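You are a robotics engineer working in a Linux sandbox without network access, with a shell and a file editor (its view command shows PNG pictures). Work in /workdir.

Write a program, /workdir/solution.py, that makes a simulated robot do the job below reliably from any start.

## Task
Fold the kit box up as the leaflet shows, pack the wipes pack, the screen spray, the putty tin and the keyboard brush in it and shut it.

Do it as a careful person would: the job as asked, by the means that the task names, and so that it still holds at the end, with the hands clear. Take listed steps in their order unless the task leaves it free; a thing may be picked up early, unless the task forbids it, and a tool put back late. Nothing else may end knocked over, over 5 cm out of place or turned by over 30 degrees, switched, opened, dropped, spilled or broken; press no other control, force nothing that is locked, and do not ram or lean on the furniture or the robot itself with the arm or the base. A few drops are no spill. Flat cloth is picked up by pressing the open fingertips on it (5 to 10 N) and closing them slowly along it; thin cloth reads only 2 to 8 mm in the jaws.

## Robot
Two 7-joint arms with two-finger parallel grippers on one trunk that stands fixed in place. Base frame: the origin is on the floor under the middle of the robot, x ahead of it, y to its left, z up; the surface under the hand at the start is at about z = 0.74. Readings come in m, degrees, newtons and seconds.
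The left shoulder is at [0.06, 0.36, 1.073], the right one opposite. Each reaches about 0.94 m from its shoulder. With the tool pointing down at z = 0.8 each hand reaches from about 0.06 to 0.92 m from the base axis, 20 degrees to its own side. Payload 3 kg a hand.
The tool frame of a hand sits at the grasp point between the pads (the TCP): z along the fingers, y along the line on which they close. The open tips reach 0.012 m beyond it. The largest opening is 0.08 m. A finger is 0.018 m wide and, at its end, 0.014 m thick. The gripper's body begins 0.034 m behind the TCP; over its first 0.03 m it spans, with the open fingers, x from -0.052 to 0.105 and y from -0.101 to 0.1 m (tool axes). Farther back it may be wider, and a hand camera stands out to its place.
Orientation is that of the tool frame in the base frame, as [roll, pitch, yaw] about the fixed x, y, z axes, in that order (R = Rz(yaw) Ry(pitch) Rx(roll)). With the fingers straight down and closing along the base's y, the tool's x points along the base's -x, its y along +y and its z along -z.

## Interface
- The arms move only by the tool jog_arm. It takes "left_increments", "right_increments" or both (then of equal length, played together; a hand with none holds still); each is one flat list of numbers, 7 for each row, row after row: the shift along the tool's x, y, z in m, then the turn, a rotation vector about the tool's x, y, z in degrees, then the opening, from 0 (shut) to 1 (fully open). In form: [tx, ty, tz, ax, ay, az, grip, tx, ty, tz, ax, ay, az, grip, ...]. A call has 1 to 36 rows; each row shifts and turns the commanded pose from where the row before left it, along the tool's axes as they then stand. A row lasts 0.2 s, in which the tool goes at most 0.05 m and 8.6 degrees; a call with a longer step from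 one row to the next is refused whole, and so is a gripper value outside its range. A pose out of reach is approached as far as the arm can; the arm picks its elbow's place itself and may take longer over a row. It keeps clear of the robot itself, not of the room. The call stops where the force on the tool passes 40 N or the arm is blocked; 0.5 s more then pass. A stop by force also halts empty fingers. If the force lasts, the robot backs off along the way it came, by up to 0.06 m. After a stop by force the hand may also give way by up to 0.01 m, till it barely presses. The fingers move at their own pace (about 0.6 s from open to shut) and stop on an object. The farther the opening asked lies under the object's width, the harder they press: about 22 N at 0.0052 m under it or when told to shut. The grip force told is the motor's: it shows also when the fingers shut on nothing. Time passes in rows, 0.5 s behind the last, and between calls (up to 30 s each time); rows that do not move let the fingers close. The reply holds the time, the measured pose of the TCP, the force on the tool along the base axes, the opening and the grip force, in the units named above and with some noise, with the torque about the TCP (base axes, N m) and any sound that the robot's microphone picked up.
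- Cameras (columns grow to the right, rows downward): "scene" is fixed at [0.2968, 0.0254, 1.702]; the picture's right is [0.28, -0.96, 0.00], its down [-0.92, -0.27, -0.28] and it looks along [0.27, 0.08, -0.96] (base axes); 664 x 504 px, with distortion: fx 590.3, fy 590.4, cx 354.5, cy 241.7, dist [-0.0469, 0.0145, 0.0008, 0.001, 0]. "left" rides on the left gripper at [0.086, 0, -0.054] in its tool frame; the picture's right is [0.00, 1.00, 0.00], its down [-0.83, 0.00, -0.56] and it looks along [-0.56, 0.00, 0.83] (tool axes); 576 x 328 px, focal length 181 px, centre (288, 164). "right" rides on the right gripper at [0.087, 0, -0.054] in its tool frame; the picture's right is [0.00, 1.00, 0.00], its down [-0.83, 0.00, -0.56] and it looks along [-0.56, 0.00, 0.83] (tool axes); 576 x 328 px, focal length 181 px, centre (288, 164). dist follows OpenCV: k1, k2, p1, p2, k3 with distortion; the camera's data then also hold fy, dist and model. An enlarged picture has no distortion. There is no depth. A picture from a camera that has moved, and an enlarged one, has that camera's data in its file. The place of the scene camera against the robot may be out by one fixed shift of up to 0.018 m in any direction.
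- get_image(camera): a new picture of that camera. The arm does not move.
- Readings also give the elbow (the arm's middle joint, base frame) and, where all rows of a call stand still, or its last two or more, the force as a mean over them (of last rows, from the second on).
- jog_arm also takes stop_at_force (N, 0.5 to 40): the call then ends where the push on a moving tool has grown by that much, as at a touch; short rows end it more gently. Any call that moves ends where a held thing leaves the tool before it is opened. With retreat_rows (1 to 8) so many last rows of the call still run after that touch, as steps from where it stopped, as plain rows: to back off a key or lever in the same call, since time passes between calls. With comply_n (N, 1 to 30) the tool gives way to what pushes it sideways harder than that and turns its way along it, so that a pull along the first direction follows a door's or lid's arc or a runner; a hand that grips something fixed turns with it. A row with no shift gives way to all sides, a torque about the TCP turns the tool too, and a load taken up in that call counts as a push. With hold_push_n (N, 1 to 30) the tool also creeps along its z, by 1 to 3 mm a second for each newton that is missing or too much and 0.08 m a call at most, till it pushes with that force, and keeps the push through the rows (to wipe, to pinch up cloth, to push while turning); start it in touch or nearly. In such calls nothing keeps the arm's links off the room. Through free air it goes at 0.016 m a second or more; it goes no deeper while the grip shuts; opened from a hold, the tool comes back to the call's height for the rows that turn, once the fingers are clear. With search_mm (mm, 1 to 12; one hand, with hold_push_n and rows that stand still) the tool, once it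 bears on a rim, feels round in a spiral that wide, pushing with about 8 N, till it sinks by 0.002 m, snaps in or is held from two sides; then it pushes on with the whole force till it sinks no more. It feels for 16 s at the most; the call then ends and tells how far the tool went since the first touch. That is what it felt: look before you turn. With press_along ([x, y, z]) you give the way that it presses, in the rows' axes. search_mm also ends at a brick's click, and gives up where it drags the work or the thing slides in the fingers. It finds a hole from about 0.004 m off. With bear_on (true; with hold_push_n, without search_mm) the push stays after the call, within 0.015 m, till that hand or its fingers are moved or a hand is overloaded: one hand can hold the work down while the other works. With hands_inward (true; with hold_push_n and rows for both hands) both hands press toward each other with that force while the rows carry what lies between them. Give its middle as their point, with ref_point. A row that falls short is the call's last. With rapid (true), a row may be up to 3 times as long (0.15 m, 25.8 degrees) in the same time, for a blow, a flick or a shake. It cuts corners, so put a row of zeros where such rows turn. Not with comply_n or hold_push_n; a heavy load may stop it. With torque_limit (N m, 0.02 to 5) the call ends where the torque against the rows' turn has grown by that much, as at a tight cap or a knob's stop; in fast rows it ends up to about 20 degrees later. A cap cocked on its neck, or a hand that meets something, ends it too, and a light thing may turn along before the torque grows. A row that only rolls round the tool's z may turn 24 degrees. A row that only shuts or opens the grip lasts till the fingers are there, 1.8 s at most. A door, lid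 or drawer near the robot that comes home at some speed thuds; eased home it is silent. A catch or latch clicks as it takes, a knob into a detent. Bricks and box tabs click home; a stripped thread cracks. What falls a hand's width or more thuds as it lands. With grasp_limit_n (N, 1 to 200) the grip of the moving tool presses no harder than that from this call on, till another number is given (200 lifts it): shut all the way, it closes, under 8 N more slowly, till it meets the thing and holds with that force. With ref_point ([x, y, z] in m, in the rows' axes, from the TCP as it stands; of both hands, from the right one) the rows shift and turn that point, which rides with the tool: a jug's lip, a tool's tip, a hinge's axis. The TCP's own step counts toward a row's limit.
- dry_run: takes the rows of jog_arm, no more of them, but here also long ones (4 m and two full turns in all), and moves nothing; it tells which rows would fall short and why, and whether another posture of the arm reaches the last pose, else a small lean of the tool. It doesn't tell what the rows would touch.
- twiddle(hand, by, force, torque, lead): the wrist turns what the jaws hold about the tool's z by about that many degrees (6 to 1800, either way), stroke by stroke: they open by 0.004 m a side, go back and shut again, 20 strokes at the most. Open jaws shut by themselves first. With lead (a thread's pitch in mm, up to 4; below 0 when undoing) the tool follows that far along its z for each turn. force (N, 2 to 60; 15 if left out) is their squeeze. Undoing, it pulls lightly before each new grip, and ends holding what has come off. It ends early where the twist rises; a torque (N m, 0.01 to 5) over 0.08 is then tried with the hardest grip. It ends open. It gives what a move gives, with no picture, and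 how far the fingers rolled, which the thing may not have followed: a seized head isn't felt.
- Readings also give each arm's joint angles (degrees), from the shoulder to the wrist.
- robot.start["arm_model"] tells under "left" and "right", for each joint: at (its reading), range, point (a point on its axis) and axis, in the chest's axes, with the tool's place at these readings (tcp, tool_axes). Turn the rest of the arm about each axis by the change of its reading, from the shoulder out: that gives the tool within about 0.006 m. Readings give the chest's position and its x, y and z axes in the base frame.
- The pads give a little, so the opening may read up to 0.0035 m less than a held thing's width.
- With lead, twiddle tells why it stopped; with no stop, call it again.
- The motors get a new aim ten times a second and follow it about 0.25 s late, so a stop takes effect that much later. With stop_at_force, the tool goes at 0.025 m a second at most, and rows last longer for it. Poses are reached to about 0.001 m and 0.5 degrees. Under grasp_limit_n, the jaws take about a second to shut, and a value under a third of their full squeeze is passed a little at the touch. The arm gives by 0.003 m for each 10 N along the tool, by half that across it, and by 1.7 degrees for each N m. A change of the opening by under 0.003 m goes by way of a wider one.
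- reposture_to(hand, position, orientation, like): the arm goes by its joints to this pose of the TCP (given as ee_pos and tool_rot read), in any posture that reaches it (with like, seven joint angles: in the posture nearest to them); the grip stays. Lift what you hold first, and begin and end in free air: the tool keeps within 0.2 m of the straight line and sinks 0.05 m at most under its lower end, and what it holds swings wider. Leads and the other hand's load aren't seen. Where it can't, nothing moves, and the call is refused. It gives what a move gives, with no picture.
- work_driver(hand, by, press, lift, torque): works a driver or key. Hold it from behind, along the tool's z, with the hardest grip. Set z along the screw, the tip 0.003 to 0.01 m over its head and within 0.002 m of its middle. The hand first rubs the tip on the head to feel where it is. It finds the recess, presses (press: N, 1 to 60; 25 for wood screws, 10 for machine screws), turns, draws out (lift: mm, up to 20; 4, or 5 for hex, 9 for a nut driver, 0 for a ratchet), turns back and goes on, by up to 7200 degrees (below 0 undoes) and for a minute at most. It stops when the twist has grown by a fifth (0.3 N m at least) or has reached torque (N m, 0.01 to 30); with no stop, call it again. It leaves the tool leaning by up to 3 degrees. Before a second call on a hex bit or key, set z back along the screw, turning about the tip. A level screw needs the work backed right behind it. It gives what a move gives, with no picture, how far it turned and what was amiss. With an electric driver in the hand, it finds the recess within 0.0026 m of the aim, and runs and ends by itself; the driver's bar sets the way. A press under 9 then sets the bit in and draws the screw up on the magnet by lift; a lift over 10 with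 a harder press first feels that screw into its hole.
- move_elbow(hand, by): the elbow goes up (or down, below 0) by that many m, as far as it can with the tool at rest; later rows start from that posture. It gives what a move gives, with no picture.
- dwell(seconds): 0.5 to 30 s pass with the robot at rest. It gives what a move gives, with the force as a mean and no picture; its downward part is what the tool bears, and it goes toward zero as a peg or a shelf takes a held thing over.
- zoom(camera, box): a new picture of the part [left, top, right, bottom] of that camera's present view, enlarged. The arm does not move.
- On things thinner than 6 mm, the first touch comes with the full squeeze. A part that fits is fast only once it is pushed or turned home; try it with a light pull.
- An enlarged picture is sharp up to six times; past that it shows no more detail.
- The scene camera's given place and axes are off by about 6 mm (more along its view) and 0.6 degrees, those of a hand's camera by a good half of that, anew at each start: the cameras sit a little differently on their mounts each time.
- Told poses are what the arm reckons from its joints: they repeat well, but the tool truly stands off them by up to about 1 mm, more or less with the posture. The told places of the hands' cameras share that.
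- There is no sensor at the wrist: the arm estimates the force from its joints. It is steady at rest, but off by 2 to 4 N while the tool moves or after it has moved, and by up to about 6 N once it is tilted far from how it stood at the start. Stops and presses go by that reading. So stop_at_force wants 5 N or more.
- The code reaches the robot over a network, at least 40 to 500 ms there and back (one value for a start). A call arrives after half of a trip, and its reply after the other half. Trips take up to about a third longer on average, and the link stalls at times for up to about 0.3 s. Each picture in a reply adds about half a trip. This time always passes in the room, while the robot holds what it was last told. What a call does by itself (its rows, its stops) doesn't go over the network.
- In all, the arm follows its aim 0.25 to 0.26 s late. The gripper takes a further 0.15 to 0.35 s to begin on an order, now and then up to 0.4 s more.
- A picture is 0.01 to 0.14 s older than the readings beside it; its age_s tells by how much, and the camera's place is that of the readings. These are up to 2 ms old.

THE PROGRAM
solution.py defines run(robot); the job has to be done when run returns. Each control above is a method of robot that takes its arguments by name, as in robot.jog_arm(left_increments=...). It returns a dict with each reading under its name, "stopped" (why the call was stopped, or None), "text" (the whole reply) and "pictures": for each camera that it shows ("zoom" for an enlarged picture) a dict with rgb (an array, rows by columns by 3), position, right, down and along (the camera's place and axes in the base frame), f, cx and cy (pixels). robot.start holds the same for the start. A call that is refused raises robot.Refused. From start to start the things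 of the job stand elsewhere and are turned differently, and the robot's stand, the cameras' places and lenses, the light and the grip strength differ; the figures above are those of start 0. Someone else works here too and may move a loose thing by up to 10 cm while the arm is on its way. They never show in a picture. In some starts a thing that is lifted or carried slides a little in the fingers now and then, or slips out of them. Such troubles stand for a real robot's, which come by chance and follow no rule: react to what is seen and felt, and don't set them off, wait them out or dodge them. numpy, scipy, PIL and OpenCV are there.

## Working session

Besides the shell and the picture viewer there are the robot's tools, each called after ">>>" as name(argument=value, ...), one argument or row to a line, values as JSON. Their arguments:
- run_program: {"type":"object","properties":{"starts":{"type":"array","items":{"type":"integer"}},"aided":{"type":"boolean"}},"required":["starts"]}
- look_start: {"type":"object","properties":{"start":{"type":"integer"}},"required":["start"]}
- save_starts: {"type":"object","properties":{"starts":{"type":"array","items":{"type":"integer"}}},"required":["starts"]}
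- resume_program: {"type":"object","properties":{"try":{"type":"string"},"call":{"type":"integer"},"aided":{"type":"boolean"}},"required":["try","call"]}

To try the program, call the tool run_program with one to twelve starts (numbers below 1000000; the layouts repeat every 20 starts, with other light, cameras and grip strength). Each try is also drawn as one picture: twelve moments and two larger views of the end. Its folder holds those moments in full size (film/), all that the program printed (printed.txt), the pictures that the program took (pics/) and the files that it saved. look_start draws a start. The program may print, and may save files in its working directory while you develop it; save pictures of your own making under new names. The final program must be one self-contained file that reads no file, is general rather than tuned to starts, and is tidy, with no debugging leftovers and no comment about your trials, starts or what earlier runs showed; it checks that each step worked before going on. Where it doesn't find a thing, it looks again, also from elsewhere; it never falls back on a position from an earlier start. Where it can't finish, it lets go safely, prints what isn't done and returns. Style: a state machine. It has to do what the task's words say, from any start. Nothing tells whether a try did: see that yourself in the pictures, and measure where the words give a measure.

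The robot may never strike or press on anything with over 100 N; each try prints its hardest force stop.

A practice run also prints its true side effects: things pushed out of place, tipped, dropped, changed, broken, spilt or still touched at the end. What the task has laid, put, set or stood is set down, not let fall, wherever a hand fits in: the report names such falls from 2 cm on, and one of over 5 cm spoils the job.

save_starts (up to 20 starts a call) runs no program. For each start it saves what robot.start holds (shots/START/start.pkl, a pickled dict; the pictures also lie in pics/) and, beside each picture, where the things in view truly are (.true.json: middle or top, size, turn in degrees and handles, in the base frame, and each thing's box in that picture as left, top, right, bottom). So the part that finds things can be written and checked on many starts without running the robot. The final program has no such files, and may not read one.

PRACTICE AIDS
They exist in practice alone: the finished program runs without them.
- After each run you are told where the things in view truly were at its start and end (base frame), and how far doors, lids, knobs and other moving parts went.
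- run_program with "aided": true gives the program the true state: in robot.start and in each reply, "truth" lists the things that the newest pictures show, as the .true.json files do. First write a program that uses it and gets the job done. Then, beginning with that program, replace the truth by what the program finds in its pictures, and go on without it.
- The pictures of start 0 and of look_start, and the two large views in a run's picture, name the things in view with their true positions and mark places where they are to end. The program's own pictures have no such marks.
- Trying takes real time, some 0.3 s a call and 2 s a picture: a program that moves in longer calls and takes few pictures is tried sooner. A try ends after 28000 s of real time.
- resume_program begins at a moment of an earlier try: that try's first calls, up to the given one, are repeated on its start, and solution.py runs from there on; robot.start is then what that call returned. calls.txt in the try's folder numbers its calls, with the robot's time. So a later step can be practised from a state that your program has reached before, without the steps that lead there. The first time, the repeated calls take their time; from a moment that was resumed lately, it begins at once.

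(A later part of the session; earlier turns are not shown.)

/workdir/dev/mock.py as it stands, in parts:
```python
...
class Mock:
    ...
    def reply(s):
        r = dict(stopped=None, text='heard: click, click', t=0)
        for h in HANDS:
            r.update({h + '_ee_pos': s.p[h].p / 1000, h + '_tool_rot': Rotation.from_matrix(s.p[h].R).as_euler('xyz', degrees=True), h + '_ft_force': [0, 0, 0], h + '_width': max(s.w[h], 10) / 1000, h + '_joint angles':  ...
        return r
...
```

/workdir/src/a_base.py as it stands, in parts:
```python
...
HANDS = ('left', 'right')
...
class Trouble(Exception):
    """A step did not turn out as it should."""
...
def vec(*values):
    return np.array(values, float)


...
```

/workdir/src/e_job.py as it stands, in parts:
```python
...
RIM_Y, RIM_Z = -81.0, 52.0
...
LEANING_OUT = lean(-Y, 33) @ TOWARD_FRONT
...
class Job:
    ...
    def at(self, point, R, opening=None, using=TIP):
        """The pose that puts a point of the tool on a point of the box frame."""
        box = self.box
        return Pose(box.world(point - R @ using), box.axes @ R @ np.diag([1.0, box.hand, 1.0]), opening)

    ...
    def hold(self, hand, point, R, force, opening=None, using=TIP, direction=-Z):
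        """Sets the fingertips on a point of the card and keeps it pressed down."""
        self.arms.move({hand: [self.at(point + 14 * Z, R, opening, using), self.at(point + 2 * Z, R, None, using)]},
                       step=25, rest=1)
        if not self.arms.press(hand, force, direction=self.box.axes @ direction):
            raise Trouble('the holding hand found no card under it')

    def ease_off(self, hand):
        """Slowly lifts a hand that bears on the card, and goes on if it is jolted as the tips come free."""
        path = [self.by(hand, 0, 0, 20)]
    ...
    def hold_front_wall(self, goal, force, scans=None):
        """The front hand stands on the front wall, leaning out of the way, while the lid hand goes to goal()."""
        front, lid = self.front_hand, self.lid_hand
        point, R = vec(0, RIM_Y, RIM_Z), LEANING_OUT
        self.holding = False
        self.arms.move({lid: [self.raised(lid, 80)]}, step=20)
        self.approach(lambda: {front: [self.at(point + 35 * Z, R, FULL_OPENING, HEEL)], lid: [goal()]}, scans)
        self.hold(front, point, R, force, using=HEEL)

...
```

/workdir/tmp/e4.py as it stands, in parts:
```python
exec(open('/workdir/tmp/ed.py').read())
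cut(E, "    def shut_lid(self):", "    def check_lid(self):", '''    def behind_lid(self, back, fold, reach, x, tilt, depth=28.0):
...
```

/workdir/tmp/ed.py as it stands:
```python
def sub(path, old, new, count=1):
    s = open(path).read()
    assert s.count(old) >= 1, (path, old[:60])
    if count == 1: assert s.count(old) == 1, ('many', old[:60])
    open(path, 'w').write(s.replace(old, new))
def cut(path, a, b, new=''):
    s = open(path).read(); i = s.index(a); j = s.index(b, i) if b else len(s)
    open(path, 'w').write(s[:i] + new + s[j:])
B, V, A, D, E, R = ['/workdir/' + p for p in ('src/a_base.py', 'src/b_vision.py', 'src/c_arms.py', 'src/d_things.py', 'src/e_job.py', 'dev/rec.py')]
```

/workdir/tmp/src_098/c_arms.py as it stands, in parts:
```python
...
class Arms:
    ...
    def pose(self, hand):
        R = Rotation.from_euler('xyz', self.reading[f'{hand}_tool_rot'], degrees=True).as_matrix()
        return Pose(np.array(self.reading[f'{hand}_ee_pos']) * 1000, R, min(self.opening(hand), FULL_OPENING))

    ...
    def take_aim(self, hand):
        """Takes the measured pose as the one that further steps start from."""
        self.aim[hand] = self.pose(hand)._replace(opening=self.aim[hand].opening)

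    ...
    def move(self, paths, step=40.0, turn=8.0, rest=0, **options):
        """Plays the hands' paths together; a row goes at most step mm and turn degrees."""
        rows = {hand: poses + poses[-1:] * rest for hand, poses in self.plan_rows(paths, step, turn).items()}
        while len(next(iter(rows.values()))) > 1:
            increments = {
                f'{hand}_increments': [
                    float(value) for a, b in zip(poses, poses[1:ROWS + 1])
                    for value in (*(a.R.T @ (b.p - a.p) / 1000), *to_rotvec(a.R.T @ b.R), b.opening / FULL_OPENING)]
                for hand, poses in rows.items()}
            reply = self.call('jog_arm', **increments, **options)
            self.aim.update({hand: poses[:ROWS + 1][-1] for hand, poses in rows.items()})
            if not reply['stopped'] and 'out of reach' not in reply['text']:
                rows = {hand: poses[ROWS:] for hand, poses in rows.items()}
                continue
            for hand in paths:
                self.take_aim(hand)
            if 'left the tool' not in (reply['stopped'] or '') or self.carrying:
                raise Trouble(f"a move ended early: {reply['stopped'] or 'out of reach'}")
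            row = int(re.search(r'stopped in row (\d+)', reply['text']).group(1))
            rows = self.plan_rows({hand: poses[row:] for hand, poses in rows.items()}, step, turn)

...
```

```bash
cd /workdir && python3 - <<'E'
exec(open('/workdir/tmp/ed.py').read())
sub(A, '''            for hand in paths:
                self.take_aim(hand)
            if 'left the tool\'''', '''            for hand in HANDS if reply['stopped'] else paths:
                self.take_aim(hand)
            if 'left the tool\'''')
sub(E, '''            raise Trouble('the holding hand found no card under it')
''', '''            raise Trouble('the holding hand found no card under it')
        if self.arms.pose(hand).p[2] < self.at(point, R, None, using).p[2] - 6:
            raise Trouble('the holding hand slid off the card')
''')
sub(E, "point, R = vec(0, RIM_Y, RIM_Z), LEANING_OUT", "point, R = vec(0, RIM_Y - 2.5, RIM_Z), LEANING_OUT")
E
grep -n "^A\b\|A, \|B, " tmp/ed.py | head; sed -n '/def move(self/,/def lower/p' src/c_arms.py; ls tmp | head -80; ls start0/pics
```

```text
9:B, V, A, D, E, R = ['/workdir/' + p for p in ('src/a_base.py', 'src/b_vision.py', 'src/c_arms.py', 'src/d_things.py', 'src/e_job.py', 'dev/rec.py')]
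    def move(self, paths, step=40.0, turn=8.0, rest=0, **options):
        """Plays the hands' paths together; a row goes at most step mm and turn degrees."""
        rows = {hand: poses + poses[-1:] * rest for hand, poses in self.plan_rows(paths, step, turn).items()}
        while len(next(iter(rows.values()))) > 1:
            increments = {
                f'{hand}_increments': [
                    float(value) for a, b in zip(poses, poses[1:ROWS + 1])
                    for value in (*(a.R.T @ (b.p - a.p) / 1000), *to_rotvec(a.R.T @ b.R), b.opening / FULL_OPENING)]
                for hand, poses in rows.items()}
            reply = self.call('jog_arm', **increments, **options)
            self.aim.update({hand: poses[:ROWS + 1][-1] for hand, poses in rows.items()})
            if not reply['stopped'] and 'out of reach' not in reply['text']:
                rows = {hand: poses[ROWS:] for hand, poses in rows.items()}
                continue
            for hand in HANDS if reply['stopped'] else paths:
                self.take_aim(hand)
            if 'left the tool' not in (reply['stopped'] or '') or self.carrying:
                raise Trouble(f"a move ended early: {reply['stopped'] or 'out of reach'}")
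            row = int(re.search(r'stopped in row (\d+)', reply['text']).group(1))
            rows = self.plan_rows({hand: poses[row:] for hand, poses in rows.items()}, step, turn)

    def lower(self, hand, pose, force=7):
a.png
all.py
avg.py
b.png
cal.py
cal2.py
cl.py
col.py
cz.py
dr2.py
drift.py
e1.py
e2.py
e3.py
e4.py
ed.py
eg.py
ev.py
ev2.py
ev3.py
felt.py
fl.py
geo.py
ih.py
ih2.py
ik.py
it.py
j4.py
j5.py
jt.py
k1.py
k2.py
k3.py
k4.py
keys.py
lay.py
lk.py
m0.png
m1.png
m2.png
m3.png
map.log
map.pkl
mont.py
mv.py
o0.txt
o1.txt
o12.txt
o17.txt
o5.txt
p.sh
pack.py
pack2.py
pk.py
pl.py
q.sh
rect.py
rimhold.py
showmap.py
src_082
src_085
src_089
src_098
sw.py
t.py
t1.py
t10.py
t11.py
t12.py
t2.py
t3.py
t4.py
t5.py
t6.py
t7.py
t8.py
t9.py
tab.py
tables.pkl
ti.py
000_left.json
000_left.png
000_right.json
000_right.png
000_scene.json
000_scene.png
```

```bash
cd /workdir && cat src/b_vision.py src/d_things.py
```

```text
# ------------------------------------------------------------------------------------ vision

def sample(image, uv):
    uv = uv.astype(np.float32)
    return cv2.remap(image, uv[..., 0], uv[..., 1], cv2.INTER_LINEAR)


def square(size):
    return np.ones((size, size), np.uint8)


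class Camera:
    """What is known of one camera beyond its data sheet: its mounting error and its white."""

    def __init__(self, shift_sigma, turn_sigma):
        self.sigma = vec(shift_sigma, shift_sigma, 2 * shift_sigma, *[turn_sigma] * 3)
        self.mount = np.zeros(6)
        self.white = None


class View:
    """A picture with its camera's place."""

    def __init__(self, picture, camera, robot_parts=()):
        self.camera = camera
        self.told = (np.array(picture['position']) * 1000,
                     np.column_stack([picture[axis] for axis in ('right', 'down', 'along')]))
        self.focal = vec(picture['f'], picture.get('fy') or picture['f'])
        self.centre = vec(picture['cx'], picture['cy']) - 0.5
        self.dist = picture.get('dist')
        self.raw = cv2.GaussianBlur(picture['rgb'].astype(np.float32), (0, 0), 0.7)
        self.shape = self.raw.shape[:2]
        self.free = self.mask_robot(robot_parts)
        if camera.white is None:
            camera.white = self.guess_white()
        self.balance()

    def guess_white(self):
        """The colour of the table: that of the bright pixels which are least tinged."""
        pixels = self.raw[::3, ::3].reshape(-1, 3) + 1
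        pixels = pixels[pixels.min(1) > np.percentile(pixels.min(1), 85)]
        tinge = pixels[:, 0] / pixels[:, 2]
        white = np.median(pixels[tinge <= np.percentile(tinge, 60)], axis=0)
        return white / white[1]

    def balance(self):
        """Derives the measures of how much each pixel looks like card."""
        self.rgb = self.raw / self.camera.white.astype(np.float32)
        r, g, b = np.moveaxis(self.rgb + 4, 2, 0)
        self.brown, self.green = r - g, g
        red, yellow = np.log(r / g), np.log(g / b)
        card = np.minimum((red - 0.085) / 0.03, (yellow - 0.11) / 0.05)
        card = np.minimum(card, np.minimum((0.42 - red) / 0.05, (0.8 - yellow) / 0.1))
        self.card = np.clip(card, -1, 1) * self.free * np.clip((g - 15) / 15, 0, 1)

    def place(self, mount=None):
        mount = self.camera.mount if mount is None else mount
        p, R = self.told
        return p + R @ mount[:3], R @ from_rotvec(mount[3:])

    def project(self, points, place=None):
        p, R = place or self.place()
        local = (points - p) @ R
        xy = local[..., :2] / np.maximum(local[..., 2:], 10)
        if self.dist is not None:
            k1, k2, p1, p2, k3 = self.dist
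            xy = np.clip(xy, -1.5, 1.5)
            x, y = xy[..., 0], xy[..., 1]
            r2 = x * x + y * y
            radial = 1 + r2 * (k1 + r2 * (k2 + r2 * k3))
            xy = np.stack([x * radial + 2 * p1 * x * y + p2 * (r2 + 2 * x * x),
                           y * radial + p1 * (r2 + 2 * y * y) + 2 * p2 * x * y], -1)
        return xy * self.focal + self.centre

    def ground(self, uv, height):
        """The point at this height over the table that a pixel shows, and the pixels per mm there."""
        p, R = self.place()
        ray = ((uv - self.centre) / self.focal) @ R[:, :2].T + R[:, 2]
        depth = (TABLE + height - p[2]) / np.minimum(ray[..., 2], -0.05)
        return p + depth[..., None] * ray, self.focal[0] / np.maximum(depth, 10)

    def leave_out_wood(self, table):
        """Masks the bench to the right of the table, whose wood has the colour of card."""
        points, _ = self.ground(np.dstack(np.indices(self.shape)[::-1]), 0)
        kept = (points[..., 1] > table.right - 4) | (points[..., 0] < table.near - 20)
        self.free, self.card = self.free * kept, self.card * kept

    def silhouette(self, solids):
        """Mask of the pixels that these convex solids cover."""
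        mask, place = np.zeros(self.shape, np.uint8), self.place()
        for corners in solids:
            if ((corners - place[0]) @ place[1][:, 2]).max() > 15:
                uv = np.clip(self.project(corners, place), -4000, 4000)
                cv2.fillConvexPoly(mask, cv2.convexHull((uv * 8).astype(np.int32)), 1, shift=3)
        return mask

    def mask_robot(self, parts):
        """1 where the robot does not hide the room."""
        p, R = self.place()
        cube = np.array([(x, y, z) for x in (-1, 1) for y in (-1, 1) for z in (-0.4, 0.4)]) @ R.T
        solids = []
        for a, b, radius in parts:
            centres = np.linspace(a, b, 6)
            centres = centres[(centres - p) @ R[:, 2] > radius + 10]
            if len(centres):
                solids.append((centres[[0, -1], None] + cube * radius).reshape(-1, 3))
        return 1 - self.silhouette(solids).astype(np.float32)

    def overlap(self, box):
        """How well the box's outline covers the card in the picture."""
        return float((self.card * self.silhouette(box.solids())).sum())

    def edge_matches(self, box, reach):
        """Pairs points on the box's outline with the card's edge, within reach mm of them."""
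        place, placed, outline = self.place(), box.placements(), self.silhouette(box.solids())
        steps, matches = np.linspace(-1, 1, 25), {}
        for name, (points, directions) in RIMS.items():
            R, p = placed[name]
            room = points @ R.T + p
            bottom, top = self.project(room, place), self.project(room + CARD * R[:, 2], place)
            normal = (self.project(room + directions @ R.T, place) - bottom)[:, ::-1] * (1, -1)
            normal /= np.linalg.norm(normal, axis=1, keepdims=True) + 1e-9
            middle = self.project(SLABS[name].mean(0) @ R.T + p, place)
            normal *= np.sign((((bottom + top) / 2 - middle) * normal).sum(1))[:, None]
            upper = ((top - bottom) * normal).sum(1) > 0
            uv = np.where(upper[:, None], top, bottom)
            depth = (room - place[0]) @ place[1][:, 2]
            scale = self.focal[0] / np.maximum(depth, 30)
            span = np.maximum(reach * scale, 3.0)
            line = uv[:, None] + normal[:, None] * (span[:, None] * steps)[..., None]
            covered = sample(outline, line)
            usable = ((depth > 30) & (covered[:, -4:].max(1) == 0) & (covered[:, :4].min(1) == 1)
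                      & (sample(self.free, line).min(1) > 0.99))
            brown, card, green = (sample(image, line) for image in (self.brown, self.card, self.green))
            lit = green[:, :3].mean(1, keepdims=True)
            dark = green[:, -3:].max(1) < 0.55 * lit[:, 0]
            brown = np.where(dark[:, None], np.minimum(green, lit), brown)
            drop = brown[:, :-4] - brown[:, 4:]
            peak = drop.argmax(1)
            weight = np.maximum(drop - 0.5 * drop.max(1, keepdims=True), 0)
            weight *= abs(np.arange(drop.shape[1]) - peak[:, None]) <= 6
            offset = (weight * steps[2:-2]).sum(1) / (weight.sum(1) + 1e-9) * span
            found = usable & (card[:, :3].mean(1) > 0.3) & (dark | (card[:, -3:].mean(1) < 0.1))
            if usable.any():
                matches[name] = Match((points + np.outer(upper, CARD * Z))[found], normal[found],
                                      ((uv * normal).sum(1) + offset)[found], scale[found], usable.sum())
        return matches

    def from_above(self, image, xs, ys, height=0.0):
        """An image of this view laid flat on a level plane; rows run along x, columns along y."""
        grid = np.stack([*np.meshgrid(xs, ys, indexing='ij'), np.full((len(xs), len(ys)), TABLE + height)], -1)
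        p, R = self.place()
        ahead = (grid - p) @ R[:, 2] > 20
        return sample(image, np.where(ahead[..., None], self.project(grid), -10))


Match = namedtuple('Match', 'points normals targets scales sought')
Fit = namedtuple('Fit', 'box share count')


def fit_box(views, box, spreads, reaches=(8, 4, 2.5), cameras=()):
    """Fits the values named in spreads (each with its prior spread), and these cameras' mounts."""
    names = list(spreads)
    prior = vec(*[box.value(n) for n in names], *[0] * (6 * len(cameras)))
    sigma = np.concatenate([list(spreads.values())] + [camera.sigma for camera in cameras])
    state = np.concatenate([prior[:len(names)]] + [camera.mount for camera in cameras])

    def misses(values):
        placed = box.changed(dict(zip(names, values))).placements()
        mounts = dict(zip(cameras, values[len(names):].reshape(-1, 6)))
        result = []
        for view, matches in zip(views, found):
            room = np.concatenate([m.points @ placed[n][0].T + placed[n][1] for n, m in matches.items()])
            normals, targets, scales = (np.concatenate([m[i] for m in matches.values()]) for i in (1, 2, 3))
            uv = view.project(room, view.place(mounts.get(view.camera)))
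            result.append(((uv * normals).sum(1) - targets) / np.minimum(scales, 1.5))
        return np.concatenate(result)

    for reach in reaches:
        found = [view.edge_matches(box, reach) for view in views]
        views, found = [v for v, m in zip(views, found) if m], [m for m in found if m]
        if not views or len(misses(state)) < 20:
            return Fit(box, 0.0, 0)

        def residuals(values):
            miss = misses(values)
            return np.r_[miss / (1 + (miss / (reach / 4)) ** 2) ** 0.35, (values - prior) / sigma]

        state = least_squares(residuals, state, x_scale=sigma, max_nfev=12).x
        box = box.changed(dict(zip(names, state)))
        for camera, mount in zip(cameras, state[len(names):].reshape(-1, 6)):
            camera.mount = mount
    count = int((abs(misses(state)) < 1.5).sum())
    return Fit(box, count / sum(m.sought for matches in found for m in matches.values()), count)


def scan_fold(views, box, name, angles):
    """The angle of one crease that best explains the views; among equals, the expected one."""
    angles = np.array(angles, float)
    scores = np.array([cover(views, box.changed({name: a})) for a in angles])
    return float(angles[np.argmax(scores - 0.5 * abs(angles - box.folds[name]))])


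def search_box(view, folds, hand=None, cell=4.0):
    """Finds the box anywhere on the table by matching its footprint with the card in view."""
    xs, ys = np.arange(50, 1150, cell), np.arange(-700, 700, cell)
    card = view.from_above(view.card, xs, ys)
    size, best = int(380 / cell), (-np.inf,)
    for yaw in range(-90, 90, 4):
        for sign in (hand,) if hand else (1, -1):
            inside = np.zeros((2 * size + 1,) * 2, np.uint8)
            for corners in Box(0, 0, yaw, sign, folds).solids():
                cv2.fillConvexPoly(inside, cv2.convexHull(np.int32(np.round(corners[:, 1::-1] / cell) + size)), 1)
            border = cv2.dilate(inside, square(11)) - inside
            score = cv2.filter2D(card, -1, inside - np.float32(2.5) * border, borderType=cv2.BORDER_CONSTANT)
            i, j = np.unravel_index(score.argmax(), score.shape)
            best = max(best, (score[i, j], xs[i], ys[j], yaw, sign))
    return Box(*best[1:], folds)


def cover(views, box):
    """How well the box's outline covers the card in these views."""
    return sum(view.overlap(box) for view in views)


def climb(views, box, creases=()):
    """Shifts and turns the box, and folds these creases, step by step till it covers the most card."""
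    best = cover(views, box)
    for size in (24, 12, 6, 3):
        for _ in range(8):
            c, s = cs(box.yaw)
            swing = math.radians(size / 4) * 80 * box.hand
            steps = [(size * c, size * s, 0), (-size * s, size * c, 0), (swing * c, swing * s, size / 4)]
            trials = [box.changed({'x': box.x + k * x, 'y': box.y + k * y, 'yaw': box.yaw + k * yaw})
                      for x, y, yaw in steps for k in (1, -1)]
            trials += [box.changed({name: max(0, box.folds[name] + k * size / 2)}) for name in creases for k in (1, -1)]
            scores = [cover(views, trial) for trial in trials]
            if max(scores) <= best:
                break
            best, box = max(scores), trials[int(np.argmax(scores))]
    return box


# --------------------------------------------------------------------- the table and the things

Table = namedtuple('Table', 'near right left')
Kind = namedtuple('Kind', 'hue hue_range saturation size body trim slot')
Spot = namedtuple('Spot', 'p R on_edge', defaults=(False,))
Sighting = namedtuple('Sighting', 'spot miss scale facing', defaults=(0 * X,))
Grasp = namedtuple('Grasp', 'hand pose shift tight')
Needs = namedtuple('Needs', 'yaw supported zones front_reach lid_reach')
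GRIP_HEIGHT = 7.0
CARD_HUE = 33
COMPASS = np.array([cs(a) for a in range(0, 360, 10)])
UP_AND_DOWN = COMPASS[abs(COMPASS[:, 0]) < 0.2]


def rounded(length, width, height, radius, bevel=0.0, x=0.0, y=0.0):
    """The corners of a block with rounded upright edges and bevelled level ones, standing on (x, y)."""
    return np.array([(x + (radius - inset) * c + np.sign(c) * (length / 2 - radius),
                      y + (radius - inset) * s + np.sign(s) * (width / 2 - radius), z)
                     for z, inset in ((0, bevel), (bevel, 0), (height - bevel, 0), (height, bevel))
                     for c, s in map(cs, np.arange(11.25, 360, 22.5))])


# In packing order. Each has its length along x; body is its coloured part and trim the rest.
THINGS = {
    'wipes pack': Kind(115, 28, 0.3, (70, 46, 20), rounded(70, 46, 20, 4, 3), None, (-32, -22)),
    'screen spray': Kind(212, 10, 0.4, (83, 30, 20), rounded(62, 30, 20, 7, 4, x=-10.5),
                         np.array([(x, 8 * c, 10 + 8 * s) for x in (21, 41.5) for c, s in COMPASS[::3]]), (-24.5, 37)),
    'putty tin': Kind(47, 7, 0.62, (44, 44, 21), rounded(44, 44, 21, 22, 1), None, (41, 30)),
    'keyboard brush': Kind(5, 11, 0.45, (60, 32, 18), rounded(60, 18, 18, 3, 2, y=-7),
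                           rounded(54, 12, 14, 1, y=10), (33.5, -29)),
}


def shape(name, on_edge):
    """A thing's kind as it lies flat, or as it stands on one of its long edges."""
    kind = THINGS[name]
    if not on_edge:
        return kind
    length, width, height = kind.size
    return kind._replace(size=(length, height, width), trim=None,
                         body=(kind.body - height / 2 * Z) @ rot(X, 90).T + width / 2 * Z)


def find_table(views, box, cell=4.0):
    """The rectangle round the box that holds the most white and the least else."""
    xs, ys = np.arange(120, box.x + 130, cell), np.arange(box.y - 600, box.y + 600, cell)
    white = 0
    for view in views:
        high, low = view.rgb.max(2), view.rgb.min(2)
        plain = (low > 0.8 * high) & (low > 0.35 * np.percentile(low, 95))
        seen = view.free * (1 - cv2.dilate(view.silhouette(box.solids()), square(5)))
        white = white + view.from_above(np.float32(np.where(plain, 1, -1) * seen), xs, ys)
    sums = (np.clip(white, -1, 1) - 0.05)[::-1].cumsum(0)[::-1].cumsum(1)
    half = len(ys) // 2
    i = (sums[:, half:].max(1) - sums[:, :half].min(1)).argmax()
    right, left = sums[i, :half].argmin(), half + sums[i, half:].argmax()
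    return Table(xs[i] - cell / 2, ys[right] + cell / 2, ys[left] + cell / 2)


def patch(view, kind, height, wanted):
    """The hull of the largest patch of a thing's colour at a wanted place, and that place.

    Specks whose hue is close to the card's do not count.
    """
    hue, saturation, value = np.moveaxis(cv2.cvtColor(view.rgb, cv2.COLOR_RGB2HSV), 2, 0)
    tinged = (abs(wrap(hue - kind.hue)) < kind.hue_range) & (saturation > 0.6 * kind.saturation) & (value > 20)
    tinged &= (cv2.morphologyEx(np.uint8(tinged), cv2.MORPH_OPEN, square(3)) > 0) | (abs(hue - CARD_HUE) > 25)
    count, labels, _, centres = cv2.connectedComponentsWithStats(cv2.dilate(np.uint8(tinged), square(5)))
    sizes = np.bincount(labels[tinged & (saturation > kind.saturation)], minlength=count)
    for label in np.argsort(-sizes)[:6]:
        point, scale = view.ground(centres[label], height)
        if sizes[label] > max(15, 80 * scale ** 2) and wanted(point):
            return cv2.convexHull(np.int32(np.argwhere(tinged & (labels == label))[:, ::-1]))[:, 0], point
    return None, None


def fit_thing(view, kind, hull, guess, sigma, compass=COMPASS):
    """Shifts and turns a thing, each way about as far as sigma allows, till its outline is the hull."""
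    reach, place = (hull @ compass.T).max(0) + 0.5, view.place()
    scale = view.focal[0] / max((guess.p - place[0]) @ place[1][:, 2], 30)

    def spot(change):
        return guess._replace(p=guess.p + guess.R @ (sigma * change)[:3], R=guess.R @ from_rotvec((sigma * change)[3:]))

    def misses(change):
        p, R, _ = spot(change)
        return ((view.project(p + kind.body @ R.T, place) @ compass.T).max(0) - reach) / scale

    change = least_squares(lambda c: np.r_[misses(c), c], np.zeros(6), loss='soft_l1', max_nfev=30).x
    return Sighting(spot(change), float(np.sqrt(np.mean(misses(change) ** 2))), scale)


def turned_round(kind, spot):
    """The other way round that a thing can lie with its body in the same place."""
    return spot._replace(p=spot.p + spot.R @ (kind.body.mean(0) * (2, 2, 0)), R=spot.R @ rot(Z, 180))


def trim_contrast(view, kind, spot, scale):
    """How clearly four fifths of the outline of a thing's trim show, or NaN if it is out of sight."""
    outline = cv2.convexHull(np.float32(view.project(spot.p + kind.trim @ spot.R.T)))[:, 0]
    points, directions = rim_samples(outline, 0.5)
    normals = directions[:, 1::-1] * (1, -1) * (1.5 + 2 * scale)
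    lines = points[:, None, :2] + normals[:, None] * np.linspace(-1, 1, 9)[:, None]
    body = cv2.dilate(view.silhouette([spot.p + kind.body @ spot.R.T]), square(3))
    shown = sample(view.free * (1 - body), lines).min(1) > 0.99
    if shown.mean() < 0.15:
        return math.nan
    light = sample(np.log(view.rgb.sum(2) + 30), lines[shown])
    return np.percentile(abs(light[:, 2:] - light[:, :-2]).max(1), 20)


def sight(view, name, wanted, floor=0.0):
    """Where a thing rests, floor mm over the table, if the view shows it at a wanted place."""
    kind = THINGS[name]
    hull, point = patch(view, kind, floor + kind.size[2] / 2, wanted)
    if hull is None:
        return None

    def fit(on_edge):
        form = shape(name, on_edge)
        guesses = [Spot(vec(*(point - R @ form.body.mean(0))[:2], TABLE + floor), R, on_edge)
                   for R in (rot(Z, a) for a in (0, 60, 120))]
        return min((fit_thing(view, form, hull, guess, vec(30, 30, 0, 0, 0, 60)) for guess in guesses),
                   key=lambda s: s.miss)

    best = fit(False)
    if best.miss > 2 and (standing := fit(True)).miss < min(0.45 * best.miss, 2):
        return standing
    if kind.trim is None or best.miss > 3:
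        return best
    this, other = (trim_contrast(view, kind, spot, best.scale) + 0.01
                   for spot in (best.spot, turned_round(kind, best.spot)))
    return best._replace(facing=np.nan_to_num(math.log(this / other)) * best.spot.R[:, 0])


def blend(name, sightings, facing):
    """The best sighting's spot, turned to face this way, at the mean place of those that agree with it."""
    sightings = [s for s in sightings if s.spot.on_edge] or sightings
    spots = [s.spot if s.spot.R[:, 0] @ facing >= 0 else turned_round(shape(name, s.spot.on_edge), s.spot)
             for s in sightings]
    weights, places = np.array([s.scale / (s.miss + 1) for s in sightings]), np.array([spot.p for spot in spots])
    weights *= np.linalg.norm(places - places[weights.argmax()], axis=1) < 13
    return spots[weights.argmax()]._replace(p=np.average(places, 0, weights))


def bulk(name, spot):
    """The corners of a whole thing where it lies."""
    length, width, height = shape(name, spot.on_edge).size
    return spot.p + rounded(length, width, height, width / 2 if length == width else 3) @ spot.R.T


class Relief:
    """How high the solids on the table reach, seen from above, and what comes close to them."""

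    CELL, MARGINS = 2.0, (0, 2, 4, 6, 9)

    def __init__(self, solids):
        heights = np.zeros((600, 800), np.float32)
        for corners in solids:
            for share in np.linspace(0, 1, 6):
                top = np.interp(share, (0, 1), (corners[:, 2].min(), corners[:, 2].max()))
                self.draw(heights, corners, top, top - np.ptp(corners[:, 2]) / 5)
        discs = (cv2.getStructuringElement(cv2.MORPH_ELLIPSE, (2 * r + 1,) * 2) for r in self.MARGINS)
        self.widened = [cv2.dilate(heights, disc) for disc in discs]

    def cells(self, points):
        return np.int32(np.round(points[..., 1::-1] / self.CELL)) + (400, 0)

    def draw(self, heights, corners, top, level):
        """Raises to top the cells under that part of a solid which lies over a level."""
        high, low = corners[corners[:, 2] >= level], corners[corners[:, 2] < level]
        shares = (high[:, None, 2] - level) / (high[:, None, 2] - low[:, 2])
        cuts = (high[:, None] + shares[..., None] * (low - high[:, None])).reshape(-1, 3)
        mask = np.zeros(heights.shape, np.uint8)
        cv2.fillConvexPoly(mask, cv2.convexHull(self.cells(np.r_[high, cuts])), 1)
        np.maximum(heights, mask * np.float32(top - TABLE), out=heights)

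    def crowding(self, points):
        """0 for points that are well clear; the closer they come, the more."""
        column, row = np.clip(self.cells(points), 0, (799, 599)).T
        return sum(weight * np.clip((heights[row, column] + TABLE - points[:, 2]).max() / 4, 0, 1)
                   for weight, heights in zip((60, 20, 8, 3, 1), self.widened))


def underside(opening):
    """Points on and between the fingers, and on the lower faces of the hand, in tool axes."""
    fingers = [(x, s * (opening / 2 + out), z) for x in (-9, 0, 9) for s in (1, -1)
               for out, z in ((0, 12), (7, 12), (FINGER_THICKNESS, 12), (FINGER_THICKNESS + 4, 0))]
    fingers += [(0, y, 12) for y in np.arange(-opening / 2, opening / 2, 2)]
    body = [(x, y, -34) for x in (-28, 28) for y in range(-100, 101, 20)]
    camera = [(x, y, -38) for x in (50, 75, 105) for y in (-20, 0, 20)] + [(-57, y, -43) for y in (-15, 15)]
    return np.array(fingers, float), np.array(body + camera, float)


def choose_grasp(name, spot, hands, relief):
    """The grasp of a thing that keeps best clear of its neighbours and of the leaflet behind them.

    The open jaws may stand off the thing's middle; they then come to it while they close.
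    """
    length, width, _ = shape(name, spot.on_edge).size
    heading = math.degrees(math.atan2(spot.R[1, 0], spot.R[0, 0]))
    options = []
    for rank, hand in enumerate(hands):
        side = 1 if hand == 'left' else -1
        for turn in range(-120, 50, 15) if length == width else [wrap(side * heading + 42, 180) - 42]:
            R = upright(180 + side * turn)
            for opening in (width + 7, width + 14, min(width + 28, 78), 78):
                fingers, body = underside(opening)
                room = (opening - width) / 2 - 3.5
                for shift in (0, -room, room):
                    p = spot.p + (GRIP_HEIGHT + 12) * Z + shift * R[:, 1]
                    beyond = (p + body @ R.T)[:, 0].max() - spot.p[0]
                    low, high = (relief.crowding(p + points @ R.T) for points in (fingers, body))
                    cost = (2 * low + high + max(0, beyond - 80) / 2 + 6 / (room - abs(shift) + 1)
                            + abs(shift) / 20 + 8 * rank + abs(turn + 15) / 50)
                    options.append((cost, Grasp(hand, Pose(p, R, opening), -shift * R[:, 1], low > 35 or high > 15)))
    return min(options, key=lambda option: option[0])[1]


def choose_place(box, needs, table, solids, farthest, shoulders):
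    """The place on the table that best meets a step's needs, or None if the box may as well stay.

    The supported points of the box must lie on the table and its zones (far, front and back limit)
    clear of the solids and the bench. Each reach is a point with its least and most distance from a
    shoulder. Without a wanted yaw, the box is not turned and not brought nearer.
    """
    wanted = box.yaw if needs.yaw is None else needs.yaw * box.hand

    def over(amount):
        return np.maximum(amount, 0)

    def cost(x, y, yaw):
        c, s = np.cos(np.radians(yaw)), np.sin(np.radians(yaw))

        def room(u, v):
            return x + c * u - s * v * box.hand, y + s * u + c * v * box.hand

        total = 0.02 * np.hypot(x - box.x, y - box.y) + 0.2 * (yaw - wanted) ** 2 + 3 * over(x - farthest)
        for px, py in (room(*point) for point in needs.supported):
            total += 3 * over(np.maximum.reduce([table.near - px, table.right - py, py - table.left]) + 6)
        for _, py in (room(0, end) for zone in needs.zones for end in zone[1:]):
            total += 3 * over(table.right - 25 - py)
        for shoulder, reaches in zip(shoulders, (needs.front_reach, needs.lid_reach)):
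            for point, least, most in reaches:
                px, py = room(*point)
                distance = np.hypot(px - shoulder[0], py - shoulder[1])
                total += 0.04 * (over(least - distance) ** 2 + over(distance - most) ** 2)
        for corners in solids:
            gap = np.inf
            for px, py in corners[16:32:2, :2]:
                u, v = c * (px - x) + s * (py - y), (c * (py - y) - s * (px - x)) * box.hand
                for far, front, back in needs.zones:
                    gap = np.minimum(gap, np.maximum.reduce([u - far, front - v, v - back]))
            total += 3 * over(8 - gap) + 0.1 * over(50 - gap)
        return total

    if needs.yaw is None:
        x, y, _ = box.world([(u, v, 0) for u in (0, 20, 30, 40, 50, 60) for v in range(-200, 201, 5)]).T
        grid = x, y, np.full(len(x), wanted)
    else:
        grid = np.meshgrid(np.arange(table.near + 60, 620, 6), np.arange(table.right, table.left, 8),
                           wanted + np.arange(-14.0, 15, 2))
    costs = cost(*grid)
    if cost(box.x, box.y, box.yaw) < costs.min() + 10:
        return None
    return box.changed({name: values.flat[costs.argmin()] for name, values in zip(('x', 'y', 'yaw'), grid)})
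```

```bash
cd /workdir && ls runs | head -8; find runs -name "*zoom*.png" | head; cat src/*.py > solution.py; python3 -m py_compile solution.py; python3 -m pyflakes solution.py 2>&1 | head; cp -r src tmp/src_105
```

```text
002_start1
003_start1
004_start1
005_start1
006_start1
007_start1
008_start1
009_start1
runs/007_start1/pics/021_zoom.png
runs/007_start1/pics/002_zoom.png
runs/007_start1/pics/019_zoom.png
runs/033_start1/pics/001_zoom.png
runs/057_start5/pics/005_zoom.png
runs/057_start5/pics/022_zoom.png
runs/057_start5/pics/020_zoom.png
runs/057_start5/pics/017_zoom.png
runs/057_start5/pics/015_zoom.png
runs/005_start1/pics/018_zoom.png
python3.13: No module named pyflakes
```

```bash
cd /workdir && ls runs/002_start1/pics runs/003_start1/pics 2>/dev/null | head -40; ls *.png tmp/*.png 2>/dev/null; find . -iname "*leaf*" | head
```

```text
runs/002_start1/pics:
000_left.json
000_left.png
000_right.json
000_right.png
000_scene.json
000_scene.png
001_zoom.json
001_zoom.png
002_zoom.json
002_zoom.png
003_zoom.json
003_zoom.png
004_zoom.json
004_zoom.png
005_zoom.json
005_zoom.png
007_zoom.json
007_zoom.png
008_zoom.json
008_zoom.png
010_zoom.json
010_zoom.png
011_scene.json
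011_scene.png

runs/003_start1/pics:
000_left.json
000_left.png
000_right.json
000_right.png
000_scene.json
000_scene.png
004_zoom.json
004_zoom.png
005_zoom.json
005_zoom.png
007_zoom.json
007_zoom.png
010_zoom.json
tmp/a.png
tmp/b.png
tmp/m0.png
tmp/m1.png
tmp/m2.png
tmp/m3.png
```

```bash
cd /workdir && python3 - <<'E'
import cv2, numpy as np, glob
fs = sorted(glob.glob('runs/002_start1/pics/*zoom.png'))
ims = [cv2.resize(cv2.imread(f), (480, 340)) for f in fs]
while len(ims) % 3: ims.append(np.zeros_like(ims[0]))
cv2.imwrite('tmp/a.png', np.vstack([np.hstack(ims[i:i+3]) for i in range(0, len(ims), 3)]))
print(fs)
E
```

```text
['runs/002_start1/pics/001_zoom.png', 'runs/002_start1/pics/002_zoom.png', 'runs/002_start1/pics/003_zoom.png', 'runs/002_start1/pics/004_zoom.png', 'runs/002_start1/pics/005_zoom.png', 'runs/002_start1/pics/007_zoom.png', 'runs/002_start1/pics/008_zoom.png', 'runs/002_start1/pics/010_zoom.png']
```

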